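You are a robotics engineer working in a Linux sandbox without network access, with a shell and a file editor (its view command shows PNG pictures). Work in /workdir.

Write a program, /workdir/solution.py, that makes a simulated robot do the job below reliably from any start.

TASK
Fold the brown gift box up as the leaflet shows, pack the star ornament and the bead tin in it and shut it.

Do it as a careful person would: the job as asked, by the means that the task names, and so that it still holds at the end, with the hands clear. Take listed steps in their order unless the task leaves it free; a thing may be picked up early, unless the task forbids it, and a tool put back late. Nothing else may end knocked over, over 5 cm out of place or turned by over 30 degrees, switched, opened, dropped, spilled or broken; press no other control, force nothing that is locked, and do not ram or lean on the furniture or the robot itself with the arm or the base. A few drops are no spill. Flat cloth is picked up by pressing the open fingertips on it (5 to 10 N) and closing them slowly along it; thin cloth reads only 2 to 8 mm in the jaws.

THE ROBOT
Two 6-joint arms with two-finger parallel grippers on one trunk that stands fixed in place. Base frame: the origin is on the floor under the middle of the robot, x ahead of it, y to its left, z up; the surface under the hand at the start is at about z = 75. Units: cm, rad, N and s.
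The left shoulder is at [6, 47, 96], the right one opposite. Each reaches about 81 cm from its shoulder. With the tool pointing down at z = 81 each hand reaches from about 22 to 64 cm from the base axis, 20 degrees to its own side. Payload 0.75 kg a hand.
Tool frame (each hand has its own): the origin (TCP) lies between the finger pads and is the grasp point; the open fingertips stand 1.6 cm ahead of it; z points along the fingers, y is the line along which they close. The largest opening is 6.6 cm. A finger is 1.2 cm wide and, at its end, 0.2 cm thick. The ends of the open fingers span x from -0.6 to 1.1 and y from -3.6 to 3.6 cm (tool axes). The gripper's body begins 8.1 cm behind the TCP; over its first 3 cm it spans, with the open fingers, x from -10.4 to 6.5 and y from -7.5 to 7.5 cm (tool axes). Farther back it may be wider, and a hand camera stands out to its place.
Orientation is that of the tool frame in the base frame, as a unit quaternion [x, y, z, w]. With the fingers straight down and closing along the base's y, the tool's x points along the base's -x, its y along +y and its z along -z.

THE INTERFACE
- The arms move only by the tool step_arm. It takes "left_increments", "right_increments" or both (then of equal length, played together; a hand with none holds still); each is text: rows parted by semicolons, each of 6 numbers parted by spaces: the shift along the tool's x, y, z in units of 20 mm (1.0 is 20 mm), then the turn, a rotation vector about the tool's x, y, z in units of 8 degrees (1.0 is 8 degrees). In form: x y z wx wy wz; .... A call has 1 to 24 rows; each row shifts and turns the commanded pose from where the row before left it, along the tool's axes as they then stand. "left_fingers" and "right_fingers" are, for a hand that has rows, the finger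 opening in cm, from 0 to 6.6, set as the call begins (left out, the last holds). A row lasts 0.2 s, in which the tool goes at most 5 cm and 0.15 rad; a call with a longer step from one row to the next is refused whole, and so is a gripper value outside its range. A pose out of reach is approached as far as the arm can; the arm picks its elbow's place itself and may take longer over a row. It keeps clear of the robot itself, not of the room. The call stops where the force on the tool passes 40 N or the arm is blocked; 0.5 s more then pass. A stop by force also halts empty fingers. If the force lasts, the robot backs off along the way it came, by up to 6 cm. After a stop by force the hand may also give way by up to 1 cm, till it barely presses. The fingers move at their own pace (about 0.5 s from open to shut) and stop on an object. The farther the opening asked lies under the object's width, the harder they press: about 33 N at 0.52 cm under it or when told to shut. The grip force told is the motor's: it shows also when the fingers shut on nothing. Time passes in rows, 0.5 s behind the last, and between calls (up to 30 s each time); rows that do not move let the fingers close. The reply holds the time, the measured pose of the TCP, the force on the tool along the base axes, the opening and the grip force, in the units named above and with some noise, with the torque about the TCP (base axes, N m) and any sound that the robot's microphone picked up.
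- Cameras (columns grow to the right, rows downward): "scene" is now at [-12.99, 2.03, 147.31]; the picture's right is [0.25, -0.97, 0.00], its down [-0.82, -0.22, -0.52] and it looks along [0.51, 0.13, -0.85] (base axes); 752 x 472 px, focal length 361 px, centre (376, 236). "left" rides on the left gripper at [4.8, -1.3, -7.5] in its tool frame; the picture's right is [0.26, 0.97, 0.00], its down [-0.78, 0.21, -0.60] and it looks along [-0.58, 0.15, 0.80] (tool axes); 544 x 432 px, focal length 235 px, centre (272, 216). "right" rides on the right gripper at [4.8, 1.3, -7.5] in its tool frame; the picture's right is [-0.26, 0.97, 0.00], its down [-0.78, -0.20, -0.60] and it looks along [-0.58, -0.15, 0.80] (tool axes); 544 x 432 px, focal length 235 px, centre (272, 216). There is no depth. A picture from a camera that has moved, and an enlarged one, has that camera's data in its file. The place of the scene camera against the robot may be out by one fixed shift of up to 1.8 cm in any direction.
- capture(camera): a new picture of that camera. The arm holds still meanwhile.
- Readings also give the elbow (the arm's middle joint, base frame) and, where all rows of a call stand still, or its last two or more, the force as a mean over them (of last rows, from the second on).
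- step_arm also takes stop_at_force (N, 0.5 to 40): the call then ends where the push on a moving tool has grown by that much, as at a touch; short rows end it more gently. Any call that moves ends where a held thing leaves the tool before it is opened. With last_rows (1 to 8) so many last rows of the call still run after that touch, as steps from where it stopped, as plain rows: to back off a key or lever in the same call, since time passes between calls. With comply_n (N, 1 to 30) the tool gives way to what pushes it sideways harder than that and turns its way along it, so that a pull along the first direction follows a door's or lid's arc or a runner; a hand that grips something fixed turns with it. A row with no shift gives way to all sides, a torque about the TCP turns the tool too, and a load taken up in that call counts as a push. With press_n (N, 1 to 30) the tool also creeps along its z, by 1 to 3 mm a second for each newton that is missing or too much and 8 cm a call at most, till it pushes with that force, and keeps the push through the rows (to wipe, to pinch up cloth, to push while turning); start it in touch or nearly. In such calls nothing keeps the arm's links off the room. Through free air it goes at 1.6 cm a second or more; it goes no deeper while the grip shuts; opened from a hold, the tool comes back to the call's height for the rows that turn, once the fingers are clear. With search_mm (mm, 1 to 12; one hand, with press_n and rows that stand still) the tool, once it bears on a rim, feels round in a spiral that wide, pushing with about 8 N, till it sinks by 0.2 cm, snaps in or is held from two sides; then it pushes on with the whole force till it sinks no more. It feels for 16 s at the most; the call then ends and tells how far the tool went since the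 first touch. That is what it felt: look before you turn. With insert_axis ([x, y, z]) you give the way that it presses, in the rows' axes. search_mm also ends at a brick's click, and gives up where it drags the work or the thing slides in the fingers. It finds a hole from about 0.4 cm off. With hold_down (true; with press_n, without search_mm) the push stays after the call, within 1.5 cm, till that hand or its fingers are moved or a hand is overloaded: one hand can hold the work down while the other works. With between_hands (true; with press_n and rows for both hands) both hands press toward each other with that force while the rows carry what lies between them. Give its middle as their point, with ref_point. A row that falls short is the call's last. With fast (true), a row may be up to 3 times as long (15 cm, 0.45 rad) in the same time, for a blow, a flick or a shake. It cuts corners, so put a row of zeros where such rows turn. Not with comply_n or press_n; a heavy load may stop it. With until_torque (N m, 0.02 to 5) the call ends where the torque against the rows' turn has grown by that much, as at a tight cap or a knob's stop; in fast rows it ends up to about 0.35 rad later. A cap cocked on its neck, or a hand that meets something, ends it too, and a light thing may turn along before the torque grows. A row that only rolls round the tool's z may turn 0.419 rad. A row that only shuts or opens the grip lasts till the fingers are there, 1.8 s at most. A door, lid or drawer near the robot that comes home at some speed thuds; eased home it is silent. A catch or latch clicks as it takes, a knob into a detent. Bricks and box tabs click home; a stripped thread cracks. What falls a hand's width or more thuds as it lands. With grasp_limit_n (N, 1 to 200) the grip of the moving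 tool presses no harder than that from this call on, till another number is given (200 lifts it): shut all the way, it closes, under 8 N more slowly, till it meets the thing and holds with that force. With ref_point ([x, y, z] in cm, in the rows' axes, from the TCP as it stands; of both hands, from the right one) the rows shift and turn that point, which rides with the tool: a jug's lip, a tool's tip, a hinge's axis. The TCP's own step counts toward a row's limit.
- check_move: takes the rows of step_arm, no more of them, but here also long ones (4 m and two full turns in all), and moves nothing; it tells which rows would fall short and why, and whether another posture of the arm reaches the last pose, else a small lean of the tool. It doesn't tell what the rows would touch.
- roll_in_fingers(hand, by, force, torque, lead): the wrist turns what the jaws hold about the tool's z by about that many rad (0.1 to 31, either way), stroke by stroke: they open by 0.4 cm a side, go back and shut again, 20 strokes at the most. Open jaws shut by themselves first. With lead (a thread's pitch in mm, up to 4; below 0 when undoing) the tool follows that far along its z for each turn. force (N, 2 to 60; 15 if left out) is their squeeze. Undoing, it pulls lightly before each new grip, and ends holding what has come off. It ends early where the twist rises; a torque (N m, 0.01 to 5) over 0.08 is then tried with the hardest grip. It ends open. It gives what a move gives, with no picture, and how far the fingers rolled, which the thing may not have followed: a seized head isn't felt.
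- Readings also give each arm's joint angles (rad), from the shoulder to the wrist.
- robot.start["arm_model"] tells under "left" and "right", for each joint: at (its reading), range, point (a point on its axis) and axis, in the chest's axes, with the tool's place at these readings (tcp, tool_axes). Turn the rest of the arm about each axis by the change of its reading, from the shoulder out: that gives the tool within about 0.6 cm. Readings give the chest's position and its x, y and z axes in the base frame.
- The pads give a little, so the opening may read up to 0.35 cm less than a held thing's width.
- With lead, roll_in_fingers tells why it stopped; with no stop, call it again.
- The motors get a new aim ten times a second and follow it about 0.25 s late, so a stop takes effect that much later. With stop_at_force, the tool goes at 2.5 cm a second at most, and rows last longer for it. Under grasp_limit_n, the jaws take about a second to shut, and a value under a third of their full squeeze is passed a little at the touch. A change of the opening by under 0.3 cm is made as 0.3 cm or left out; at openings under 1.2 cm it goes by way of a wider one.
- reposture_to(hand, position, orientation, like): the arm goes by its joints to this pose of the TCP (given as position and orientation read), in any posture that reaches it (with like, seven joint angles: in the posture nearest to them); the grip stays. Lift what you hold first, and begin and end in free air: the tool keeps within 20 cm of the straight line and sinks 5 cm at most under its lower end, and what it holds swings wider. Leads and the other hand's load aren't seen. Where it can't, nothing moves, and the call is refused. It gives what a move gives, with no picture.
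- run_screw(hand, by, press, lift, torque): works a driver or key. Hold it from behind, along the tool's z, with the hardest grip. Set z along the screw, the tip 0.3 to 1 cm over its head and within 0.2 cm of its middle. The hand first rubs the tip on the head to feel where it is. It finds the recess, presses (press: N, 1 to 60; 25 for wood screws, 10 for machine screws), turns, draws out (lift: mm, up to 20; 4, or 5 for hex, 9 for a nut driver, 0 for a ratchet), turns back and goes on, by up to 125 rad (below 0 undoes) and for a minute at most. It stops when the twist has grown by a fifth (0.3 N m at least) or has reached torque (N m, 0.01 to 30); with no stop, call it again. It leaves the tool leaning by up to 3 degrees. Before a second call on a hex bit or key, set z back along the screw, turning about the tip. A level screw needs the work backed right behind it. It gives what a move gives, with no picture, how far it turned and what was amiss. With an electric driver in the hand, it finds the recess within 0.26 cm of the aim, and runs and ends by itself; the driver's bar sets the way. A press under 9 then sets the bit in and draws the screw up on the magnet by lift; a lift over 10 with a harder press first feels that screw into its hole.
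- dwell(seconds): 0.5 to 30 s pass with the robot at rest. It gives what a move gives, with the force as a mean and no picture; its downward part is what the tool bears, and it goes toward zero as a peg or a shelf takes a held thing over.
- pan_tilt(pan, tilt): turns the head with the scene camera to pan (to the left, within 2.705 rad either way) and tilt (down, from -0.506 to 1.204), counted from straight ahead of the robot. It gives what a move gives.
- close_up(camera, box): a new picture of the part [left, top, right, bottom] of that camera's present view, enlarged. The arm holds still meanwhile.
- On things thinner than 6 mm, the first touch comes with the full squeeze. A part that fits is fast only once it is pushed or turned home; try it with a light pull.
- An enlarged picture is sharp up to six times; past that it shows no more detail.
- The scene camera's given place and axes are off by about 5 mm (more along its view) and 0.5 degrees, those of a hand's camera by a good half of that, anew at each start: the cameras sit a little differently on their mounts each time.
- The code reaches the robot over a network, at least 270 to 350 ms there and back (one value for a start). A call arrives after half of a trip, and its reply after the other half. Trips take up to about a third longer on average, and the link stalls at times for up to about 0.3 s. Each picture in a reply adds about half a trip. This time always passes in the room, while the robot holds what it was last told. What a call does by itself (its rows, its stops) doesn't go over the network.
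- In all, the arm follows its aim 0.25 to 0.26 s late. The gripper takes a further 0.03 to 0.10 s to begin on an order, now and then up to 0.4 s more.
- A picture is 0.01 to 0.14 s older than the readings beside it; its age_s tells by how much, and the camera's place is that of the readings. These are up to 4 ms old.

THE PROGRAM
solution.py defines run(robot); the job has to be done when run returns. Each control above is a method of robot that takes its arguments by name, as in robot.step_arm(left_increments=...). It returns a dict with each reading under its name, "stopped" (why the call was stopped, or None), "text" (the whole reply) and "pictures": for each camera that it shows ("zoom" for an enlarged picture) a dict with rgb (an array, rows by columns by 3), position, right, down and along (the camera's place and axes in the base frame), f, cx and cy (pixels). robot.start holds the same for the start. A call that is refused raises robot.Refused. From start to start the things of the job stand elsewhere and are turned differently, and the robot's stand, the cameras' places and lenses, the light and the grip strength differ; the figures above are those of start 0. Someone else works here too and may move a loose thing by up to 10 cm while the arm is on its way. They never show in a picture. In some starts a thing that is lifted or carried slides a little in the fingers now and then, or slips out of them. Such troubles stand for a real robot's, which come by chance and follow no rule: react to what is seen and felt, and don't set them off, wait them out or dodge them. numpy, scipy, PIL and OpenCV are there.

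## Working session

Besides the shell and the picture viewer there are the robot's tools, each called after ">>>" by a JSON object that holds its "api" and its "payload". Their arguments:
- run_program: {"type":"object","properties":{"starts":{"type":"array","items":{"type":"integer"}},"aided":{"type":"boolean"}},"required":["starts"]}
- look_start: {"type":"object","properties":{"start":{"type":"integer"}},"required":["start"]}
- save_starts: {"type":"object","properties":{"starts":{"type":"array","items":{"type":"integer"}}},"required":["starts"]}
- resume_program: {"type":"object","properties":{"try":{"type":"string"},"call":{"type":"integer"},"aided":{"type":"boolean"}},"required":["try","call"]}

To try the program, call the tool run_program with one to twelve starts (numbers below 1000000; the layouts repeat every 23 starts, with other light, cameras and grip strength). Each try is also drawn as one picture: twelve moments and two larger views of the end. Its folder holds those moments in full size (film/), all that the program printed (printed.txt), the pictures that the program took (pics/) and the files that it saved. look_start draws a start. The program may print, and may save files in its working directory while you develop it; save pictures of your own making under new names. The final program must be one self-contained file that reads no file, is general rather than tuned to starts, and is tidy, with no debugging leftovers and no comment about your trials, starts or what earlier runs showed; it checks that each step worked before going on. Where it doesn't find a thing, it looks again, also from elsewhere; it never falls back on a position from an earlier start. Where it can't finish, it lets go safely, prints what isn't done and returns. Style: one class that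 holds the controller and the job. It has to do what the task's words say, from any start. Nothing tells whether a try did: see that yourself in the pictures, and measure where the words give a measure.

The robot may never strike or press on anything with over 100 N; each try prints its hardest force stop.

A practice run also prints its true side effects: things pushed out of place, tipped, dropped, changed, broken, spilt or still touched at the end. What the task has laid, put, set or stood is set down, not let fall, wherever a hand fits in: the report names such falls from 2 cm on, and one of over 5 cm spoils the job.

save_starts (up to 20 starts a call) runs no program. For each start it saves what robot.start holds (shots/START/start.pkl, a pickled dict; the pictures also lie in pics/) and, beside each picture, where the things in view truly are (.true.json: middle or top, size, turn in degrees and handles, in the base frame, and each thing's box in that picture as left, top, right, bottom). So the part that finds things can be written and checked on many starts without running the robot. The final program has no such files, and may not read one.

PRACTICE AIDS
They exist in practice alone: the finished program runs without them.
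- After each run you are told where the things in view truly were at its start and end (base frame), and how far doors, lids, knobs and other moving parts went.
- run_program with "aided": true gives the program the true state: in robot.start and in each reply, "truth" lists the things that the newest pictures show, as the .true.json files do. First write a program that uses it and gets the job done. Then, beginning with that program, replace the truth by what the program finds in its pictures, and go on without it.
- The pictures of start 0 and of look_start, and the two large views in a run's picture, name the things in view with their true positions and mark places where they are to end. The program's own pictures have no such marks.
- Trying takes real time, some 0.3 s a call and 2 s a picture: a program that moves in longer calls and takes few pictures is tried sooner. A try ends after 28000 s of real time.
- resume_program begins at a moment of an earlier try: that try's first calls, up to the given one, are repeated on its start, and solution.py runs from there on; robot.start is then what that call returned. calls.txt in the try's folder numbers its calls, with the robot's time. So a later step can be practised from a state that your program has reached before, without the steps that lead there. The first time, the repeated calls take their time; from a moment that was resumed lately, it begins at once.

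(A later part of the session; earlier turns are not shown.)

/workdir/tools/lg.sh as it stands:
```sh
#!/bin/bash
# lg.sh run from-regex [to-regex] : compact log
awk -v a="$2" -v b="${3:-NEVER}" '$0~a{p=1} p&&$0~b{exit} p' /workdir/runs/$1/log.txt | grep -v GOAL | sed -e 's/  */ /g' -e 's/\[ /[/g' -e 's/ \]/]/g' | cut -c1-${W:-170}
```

```bash
cd /workdir; W=230 tools/lg.sh 072_start3 "BEGIN curl" | awk '/TROUBLE/{n++} {print} n==1&&/fit/{exit}' | awk '/BEGIN roll/{p=1} p||!/move/'
```

```text
[352 824s] BEGIN curl [43.1 -20.5 38.9] cost 3.9 ['left 0 32 0']
[356 831s] fit 43 ls 0s true [43.1 -20.6 39.] perr [-0. 0.1 -0.1] | Rs=78(+4) Rb=87(+3)
[364 846s] haul left [43.1 -20.5 38.9] -> [36.5 -13. 52.5]
[367 853s] fit 44 r 0s true [36.4 -13.1 53.] perr [-0.1 -0.1 -0.2] | front=-0(+0) top=26(-7) inner=79(+8) lid=0(-3) Rs=78(+3) Rb=86(+3)
[379 879s] fit 45 slr 4s true [36.3 -13.2 53.] perr [-0. 0. 0.1] | front=25(+2) top=14(-12) inner=40(+9) lid=-0(-3) Rb=86(+4)
[383 889s] fit 46 rs 0s true [36.3 -13.2 53.] perr [-0. 0. 0.1] | back=0(+3) lid=-0(-3) Rb=86(+4)
[389 900s] haul right [36.3 -13.2 53.1] -> [44.5 -17.5 30.]
[393 908s] fit 47 sr 0s true [44.6 -17.7 30.] perr [-0.1 -0. 0.1] | lid=-0(-3) Rb=86(+4)
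[393 908s] BEGIN push [44.5 -17.7 30.1] cost 1.5 ['left 0 -20 180', 'right 0 -4 4 270 0 0']
[396 913s] fit 48 rs 0s true [44.6 -17.7 30.] perr [-0.1 -0. 0.1] | lid=-0(-3) Rb=86(+3)
[403 926s] fit 49 l 0s true [44.6 -17.7 30.] perr [-0.2 0.1 0.3] | Rb=86(+3)
[418 957s] fit 50 slr 0s true [44.8 -18. 30.] perr [-0.1 0. 0.] | front=48(+1) Rb=86(+3)
[422 964s] fit 51 rs 0s true [44.8 -18. 30.] perr [-0.1 0. -0.1] | Rb=86(+3)
[427 974s] haul right [44.7 -18. 29.9] -> [38.5 -13. 52.5]
[431 981s] fit 52 sr 0s true [38.5 -12.9 53.] perr [-0. 0. -0.] | Rb=86(+4)
[431 981s] BEGIN roll [38.5 -12.9 53.] cost 3.0 ['left 2.5 40 0', 'right 0 180', 'right -4 7.5 4 180 45 0']
[434 986s] fit 53 rs 0s true [38.5 -12.9 53.] perr [-0. 0. -0.] | inner=40(+8) lid=0(-3)
[436 990s] move r op 6.57/0 r0.1 tip [0.02 -8.14 6.] miss [0. 0. -0.1] F [4 -1 -2]
[437 992s] move r op 6.42/0 r-0.1 tip [-0.03 -8.17 5.15] miss [-0. -0. -0.1] F [0 0 12]
[438 994s] move r op 5.91/0 r0.1 tip [-0.08 -8.14 4.93] miss [-0.1 0. -0.1] F [0 -1 14]
[439 996s] move r op 5.49/0 r-0.0 tip [-0.07 -8.21 4.73] miss [-0.1 -0. -0.1] F [1 -1 16]
[440 997s] move r op 4.95/0 r0.1 tip [-0.11 -8.2 4.45] miss [-0.1 -0.1 -0.2] F [2 -2 15]
[441 998s] move r op 4.93/0 r0.1 tip [-0.11 -8.22 4.42] miss [-0.1 -0.1 0.] F [-1 0 16]
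[442 1000s] move r op 4.41/0 r0.3 tip [-0.13 -8.21 4.12] miss [-0.1 -0.2 -0.] F [-3 -1 15]
[445 1007s] fit 54 l 0s true [38.4 -13. 53.] perr [0.1 -0.1 -0.4] | Rs=90(-0) Rf=87(-3) Ls=92(-2)
[447 1010s] move r op 4.42/0 r0.3 tip [0.04 -8.03 4.13] miss [-0.1 -0.2 -0.] F [-2 0 17] l op 5.61/0 r-45.0 tip [2.51 14.18 6.06] miss [0. -0. -0.2] F [-1 0 2]
[448 1011s] move r op 4.42/0 r0.3 tip [0.04 -8.03 4.13] miss [-0.1 -0.2 -0.] F [-2 -1 17] l op 5.61/0 r-45.3 tip [2.53 14.13 6.44] miss [0. -0.1 0.2] F [-1 -3 -2]
[449 1012s] move r op 4.42/0 r0.3 tip [0.04 -8.03 4.13] miss [-0.1 -0.2 -0.] F [-2 -1 16] l op 5.61/0 r-44.4 tip [2.5 14.41 5.81] miss [-0. 0.2 -0.4] F [0 0 1]
[450 1014s] move r op 4.42/0 r0.4 tip [0.04 -8.03 4.13] miss [-0.1 -0.2 -0.] F [-2 -1 15] l op 5.61/0 r-44.9 tip [2.14 13.14 6.15] miss [-0.4 0.1 -0.1] F [1 4 1]
[451 1016s] move r op 4.42/0 r0.4 tip [0.05 -8.03 4.13] miss [-0.1 -0.2 -0.] F [-2 -1 16] l op 5.60/0 r-42.0 tip [2.14 10.11 6.54] miss [-0.4 0.1 -0.] F [1 4 2]
[452 1018s] move r op 4.42/0 r0.4 tip [0.05 -8.03 4.13] miss [-0.1 -0.2 -0.] F [-2 -2 15] l op 5.61/0 r-33.8 tip [2.16 8.12 5.99] miss [-0.3 0.1 -0.2] F [0 4 2]
[453 1020s] move r op 4.42/0 r0.4 tip [0.05 -8.03 4.13] miss [-0.1 -0.2 -0.] F [-2 -1 16] l op 5.62/1 r-23.7 tip [2.22 7.58 5.07] miss [-0.3 0.3 -0.3] F [0 3 4]
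[454 1022s] move r op 4.42/0 r0.4 tip [0.05 -8.03 4.13] miss [-0.1 -0.2 -0.] F [-1 -1 17] l op 5.33/0 r-14.5 tip [2.24 7.52 4.21] miss [-0.3 0.3 -0.3] F [0 3 3]
[455 1024s] TEXT stopped in row 3 (left hand): the held thing left the tool; the commanded pose is now the measured one
[456 1025s] move r op 4.22/0 r0.4 tip [0.05 -8.05 4.23] miss [-0.1 -0.2 0.1] F [-1 0 1] l op 3.22/1 r-8.4 tip [2.27 6.94 3.43] miss [-0.2 0.3 -0.5] F [-1 0 2]
[456 1025s] move r op 4.22/0 r0.4 tip [0.05 -8.05 4.23] miss [-0.1 -0.2 0.1] F [-1 0 1] l op 3.22/1 r-8.4 tip [2.27 6.94 3.43] miss [-0.2 0.3 -0.5] F [-1 0 2]
[457 1028s] move r op 4.22/0 r0.3 tip [0.07 -8.05 4.24] miss [-0.1 -0.2 0.1] F [0 0 1] l op 2.84/1 r-4.1 tip [2.41 7.15 3.04] miss [-0.1 0.1 -0.1] F [0 4 3]
[458 1030s] move r op 4.22/0 r0.3 tip [0.07 -8.05 4.24] miss [-0.1 -0.2 0.1] F [-1 0 1] l op 1.95/2 r-0.5 tip [2.43 7.25 2.84] miss [-0.1 -0.1 0.2] F [0 5 4]
[459 1031s] move r op 4.22/0 r0.3 tip [0.07 -8.05 4.24] miss [-0.1 -0.2 0.1] F [0 0 0] l op 1.72/9 r-0.8 tip [2.42 7.3 2.83] miss [-0.1 -0.2 0.5] F [0 -2 9]
[460 1033s] move r op 4.22/0 r0.3 tip [0.08 -8.05 4.25] miss [-0.1 -0.2 0.1] F [1 0 2] l op 1.27/17 r-1.5 tip [2.39 7.5 2.86] miss [-0.1 -0.4 0.9] F [-1 -7 2]
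[461 1035s] move r op 4.21/0 r0.3 tip [0.09 -8.06 4.25] miss [-0.1 -0.2 0.1] F [0 -1 0] l op 0.96/27 r-1.4 tip [2.38 7.61 2.84] miss [-0.1 -0.3 0.9] F [-1 -3 2]
[464 1042s] fit 55 r 0s true [38.7 -13.2 54.] perr [-0.1 -0.1 -1.1] TILT1 | front=90(+0) top=59(-4) inner=121(+7) back=-1(+3) Rs=90(-0) Rf=90(-5) Ls=90(-0) Lf=90(-3)
[466 1045s] move l op 0.82/22 r-1.5 tip [2.55 7.82 2.86] miss [-0.1 -0.2 0.9] F [-1 -2 2] r op 0.00/26 r-2.8 tip [-4.11 7.3 6.33] miss [-0.1 -0.2 -0.2] F [0 1 2]
[467 1046s] move l op 0.82/22 r-1.5 tip [2.55 7.82 2.86] miss [-0.1 -0.2 0.9] F [0 -2 1] r op 0.00/26 r-3.2 tip [-4.04 7.17 6.33] miss [-0. -0.3 -0.2] F [-3 0 0]
[468 1047s] move l op 0.82/22 r-1.5 tip [2.55 7.83 2.86] miss [-0.1 -0.2 0.9] F [-1 -2 2] r op 0.00/26 r-3.5 tip [-3.81 7.39 6.78] miss [0.2 -0.1 0.3] F [1 1 -3]
[469 1049s] move l op 0.82/23 r-1.6 tip [2.54 7.82 2.82] miss [-0.1 -0.2 0.9] F [-1 -3 1] r op 0.00/26 r-3.3 tip [-4.05 7.28 5.47] miss [-0. -0.2 0.1] F [4 -1 13]
[470 1051s] move l op 0.82/23 r-1.3 tip [2.54 7.79 2.82] miss [-0.1 -0.3 1.2] F [2 3 14] r op 0.00/25 r-3.3 tip [-4.06 7.22 5.46] miss [-0.1 -0.3 0.1] F [3 0 10]
[471 1053s] move l op 0.83/23 r-1.3 tip [2.54 7.77 2.81] miss [-0.1 -0.3 1.2] F [0 3 13] r op 0.00/26 r-3.3 tip [-4.06 7.22 5.46] miss [-0.1 -0.3 0.1] F [2 0 21]
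[472 1055s] move l op 0.83/23 r-1.3 tip [2.54 7.76 2.8] miss [-0.1 -0.3 1.1] F [0 2 12] r op 0.00/26 r-3.4 tip [-4.06 7.21 5.45] miss [-0.1 -0.3 0.1] F [3 0 29]
[473 1057s] move l op 0.83/22 r-1.4 tip [2.53 7.75 2.8] miss [-0.1 -0.3 1.1] F [1 3 13] r op 0.00/26 r-3.4 tip [-4.07 7.18 5.44] miss [-0.1 -0.3 0.] F [4 0 33]
[474 1058s] move l op 0.83/23 r-1.4 tip [2.53 7.75 2.79] miss [-0.1 -0.3 1.1] F [2 3 13] r op 0.00/26 r-3.4 tip [-4.07 7.18 5.44] miss [-0.1 -0.3 0.] F [4 0 32]
[475 1060s] move l op 0.83/22 r-1.4 tip [2.51 7.76 2.81] miss [-0.2 -0.3 1.2] F [2 4 14] r op 0.00/26 r-3.3 tip [-4.01 7.25 7.17] miss [-0. -0.2 0.2] F [-1 0 -2]
[477 1062s] move l op 0.83/22 r-1.4 tip [2.51 7.76 2.81] miss [-0.2 -0.3 1.2] F [2 4 13] r op 0.00/26 r-2.5 tip [-4.2 7. 6.43] miss [-0.2 -0.2 -0.1] F [-4 0 1]
[478 1064s] move l op 0.83/22 r-1.4 tip [2.51 7.75 2.81] miss [-0.2 -0.3 1.2] F [2 3 12] r op 0.00/26 r-3.3 tip [-3.93 7.06 6.47] miss [0.1 -0.1 -0.] F [-1 0 0]
[479 1066s] move l op 0.83/23 r-1.4 tip [2.51 7.75 2.8] miss [-0.2 -0.3 1.1] F [0 2 12] r op 0.00/26 r-2.9 tip [-4.21 7.04 5.4] miss [-0.2 -0.1 0.] F [0 0 12]
[480 1067s] move l op 0.83/22 r-1.4 tip [2.47 7.77 2.81] miss [-0.2 -0.3 1.2] F [0 2 13] r op 0.00/26 r-2.9 tip [-4.21 7.03 5.4] miss [-0.2 -0.1 0.] F [1 -1 12]
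[481 1069s] move l op 0.83/22 r-1.4 tip [2.47 7.75 2.81] miss [-0.2 -0.3 1.2] F [1 3 13] r op 0.00/26 r-2.9 tip [-4.22 7.02 5.39] miss [-0.2 -0.1 -0.] F [2 0 21]
[482 1072s] move l op 0.83/22 r-1.4 tip [2.47 7.74 2.8] miss [-0.2 -0.3 1.1] F [0 2 12] r op 0.00/26 r-3.0 tip [-4.21 7.01 5.37] miss [-0.2 -0.1 -0.] F [2 0 30]
[483 1073s] move l op 0.83/23 r-1.4 tip [2.47 7.75 2.79] miss [-0.2 -0.3 1.1] F [0 2 14] r op 0.00/26 r-3.0 tip [-4.22 6.99 5.36] miss [-0.2 -0.2 -0.] F [4 1 32]
[484 1075s] move l op 0.84/22 r-1.4 tip [2.46 7.74 2.79] miss [-0.2 -0.3 1.1] F [0 2 12] r op 0.00/26 r-3.0 tip [-4.23 6.99 5.36] miss [-0.2 -0.2 -0.] F [5 0 31]
[485 1077s] move l op 0.83/22 r-1.4 tip [2.45 7.75 2.8] miss [-0.2 -0.3 1.1] F [1 4 14] r op 0.00/25 r-3.2 tip [-4.03 7.08 7.18] miss [-0. -0.1 0.2] F [0 1 -2]
[487 1079s] move l op 0.84/23 r-1.4 tip [2.45 7.75 2.8] miss [-0.2 -0.3 1.1] F [2 3 13] r op 0.00/26 r-2.9 tip [-4.1 7.78 6.29] miss [-0.1 -0.1 -0.2] F [1 -1 1]
[488 1080s] move l op 0.84/23 r-1.4 tip [2.44 7.74 2.8] miss [-0.2 -0.3 1.1] F [1 2 13] r op 0.00/26 r-2.6 tip [-3.91 7.85 6.62] miss [0.1 -0. 0.1] F [-1 -1 -2]
[489 1081s] move l op 0.84/23 r-1.4 tip [2.44 7.74 2.8] miss [-0.2 -0.3 1.1] F [2 2 13] r op 0.00/26 r-3.0 tip [-3.93 7.83 6.38] miss [0.1 -0. -0.1] F [4 1 -2]
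[490 1083s] move l op 0.84/23 r-1.4 tip [2.45 7.74 2.8] miss [-0.2 -0.3 1.1] F [1 1 12] r op 0.00/26 r-3.0 tip [-4.12 7.73 5.45] miss [-0.1 -0.1 0.1] F [3 -1 15]
[491 1085s] move l op 0.84/23 r-1.4 tip [2.45 7.74 2.8] miss [-0.2 -0.3 1.1] F [1 2 12] r op 0.00/26 r-3.1 tip [-4.13 7.72 5.45] miss [-0.1 -0.1 0.1] F [3 0 15]
[492 1087s] move l op 0.84/22 r-1.4 tip [2.44 7.73 2.79] miss [-0.2 -0.3 1.1] F [1 1 12] r op 0.00/26 r-3.1 tip [-4.14 7.72 5.45] miss [-0.1 -0.1 0.1] F [1 0 23]
[493 1089s] move l op 0.84/23 r-1.4 tip [2.44 7.73 2.79] miss [-0.2 -0.3 1.1] F [0 1 12] r op 0.00/26 r-3.1 tip [-4.14 7.71 5.44] miss [-0.1 -0.1 0.] F [1 0 29]
[494 1091s] move l op 0.84/23 r-1.4 tip [2.43 7.72 2.78] miss [-0.2 -0.3 1.1] F [-1 0 12] r op 0.00/26 r-3.1 tip [-4.15 7.7 5.43] miss [-0.1 -0.2 0.] F [3 0 34]
[495 1093s] move l op 0.84/24 r-1.4 tip [2.43 7.72 2.78] miss [-0.2 -0.3 1.1] F [1 2 11] r op 0.00/26 r-3.0 tip [-4.15 7.69 5.41] miss [-0.2 -0.2 0.] F [5 0 34]
[496 1095s] move l op 0.84/23 r-1.4 tip [2.42 7.74 2.79] miss [-0.2 -0.3 1.1] F [1 2 13] r op 0.00/26 r-2.9 tip [-4.2 7.79 6.87] miss [-0.2 -0.1 -0.1] F [0 0 -3]
[496 1095s] TROUBLE fold the front up and roll it in the tabs have not clicked @ ['fold_front', 'roll_front']
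[505 1112s] fit 56 s 2s true [37.6 -6.2 49.] perr [0.1 0.1 -0.8] TILT2 | Rs=80(+3)
```

```bash
cd /workdir; ls; wc -l src/*.py final.py
```

```text
__pycache__
arm.py
box.py
dev.py
devrun.py
dry
final.py
job.py
job2.py
job3.py
job4.py
job5.py
job6.py
job7.py
kin.py
lib.py
lib2.py
m.png
m2.png
old
pics
prim.py
probe.py
runs
shots
solution.py
src
start0
tools
vk.py
   297 src/a_geometry.py
   106 src/b2_pictures.py
   326 src/b_stages.py
   275 src/c_control.py
   276 src/d_vision.py
   124 src/e_planner.py
   473 src/f_job.py
  1877 final.py
  3754 total
```

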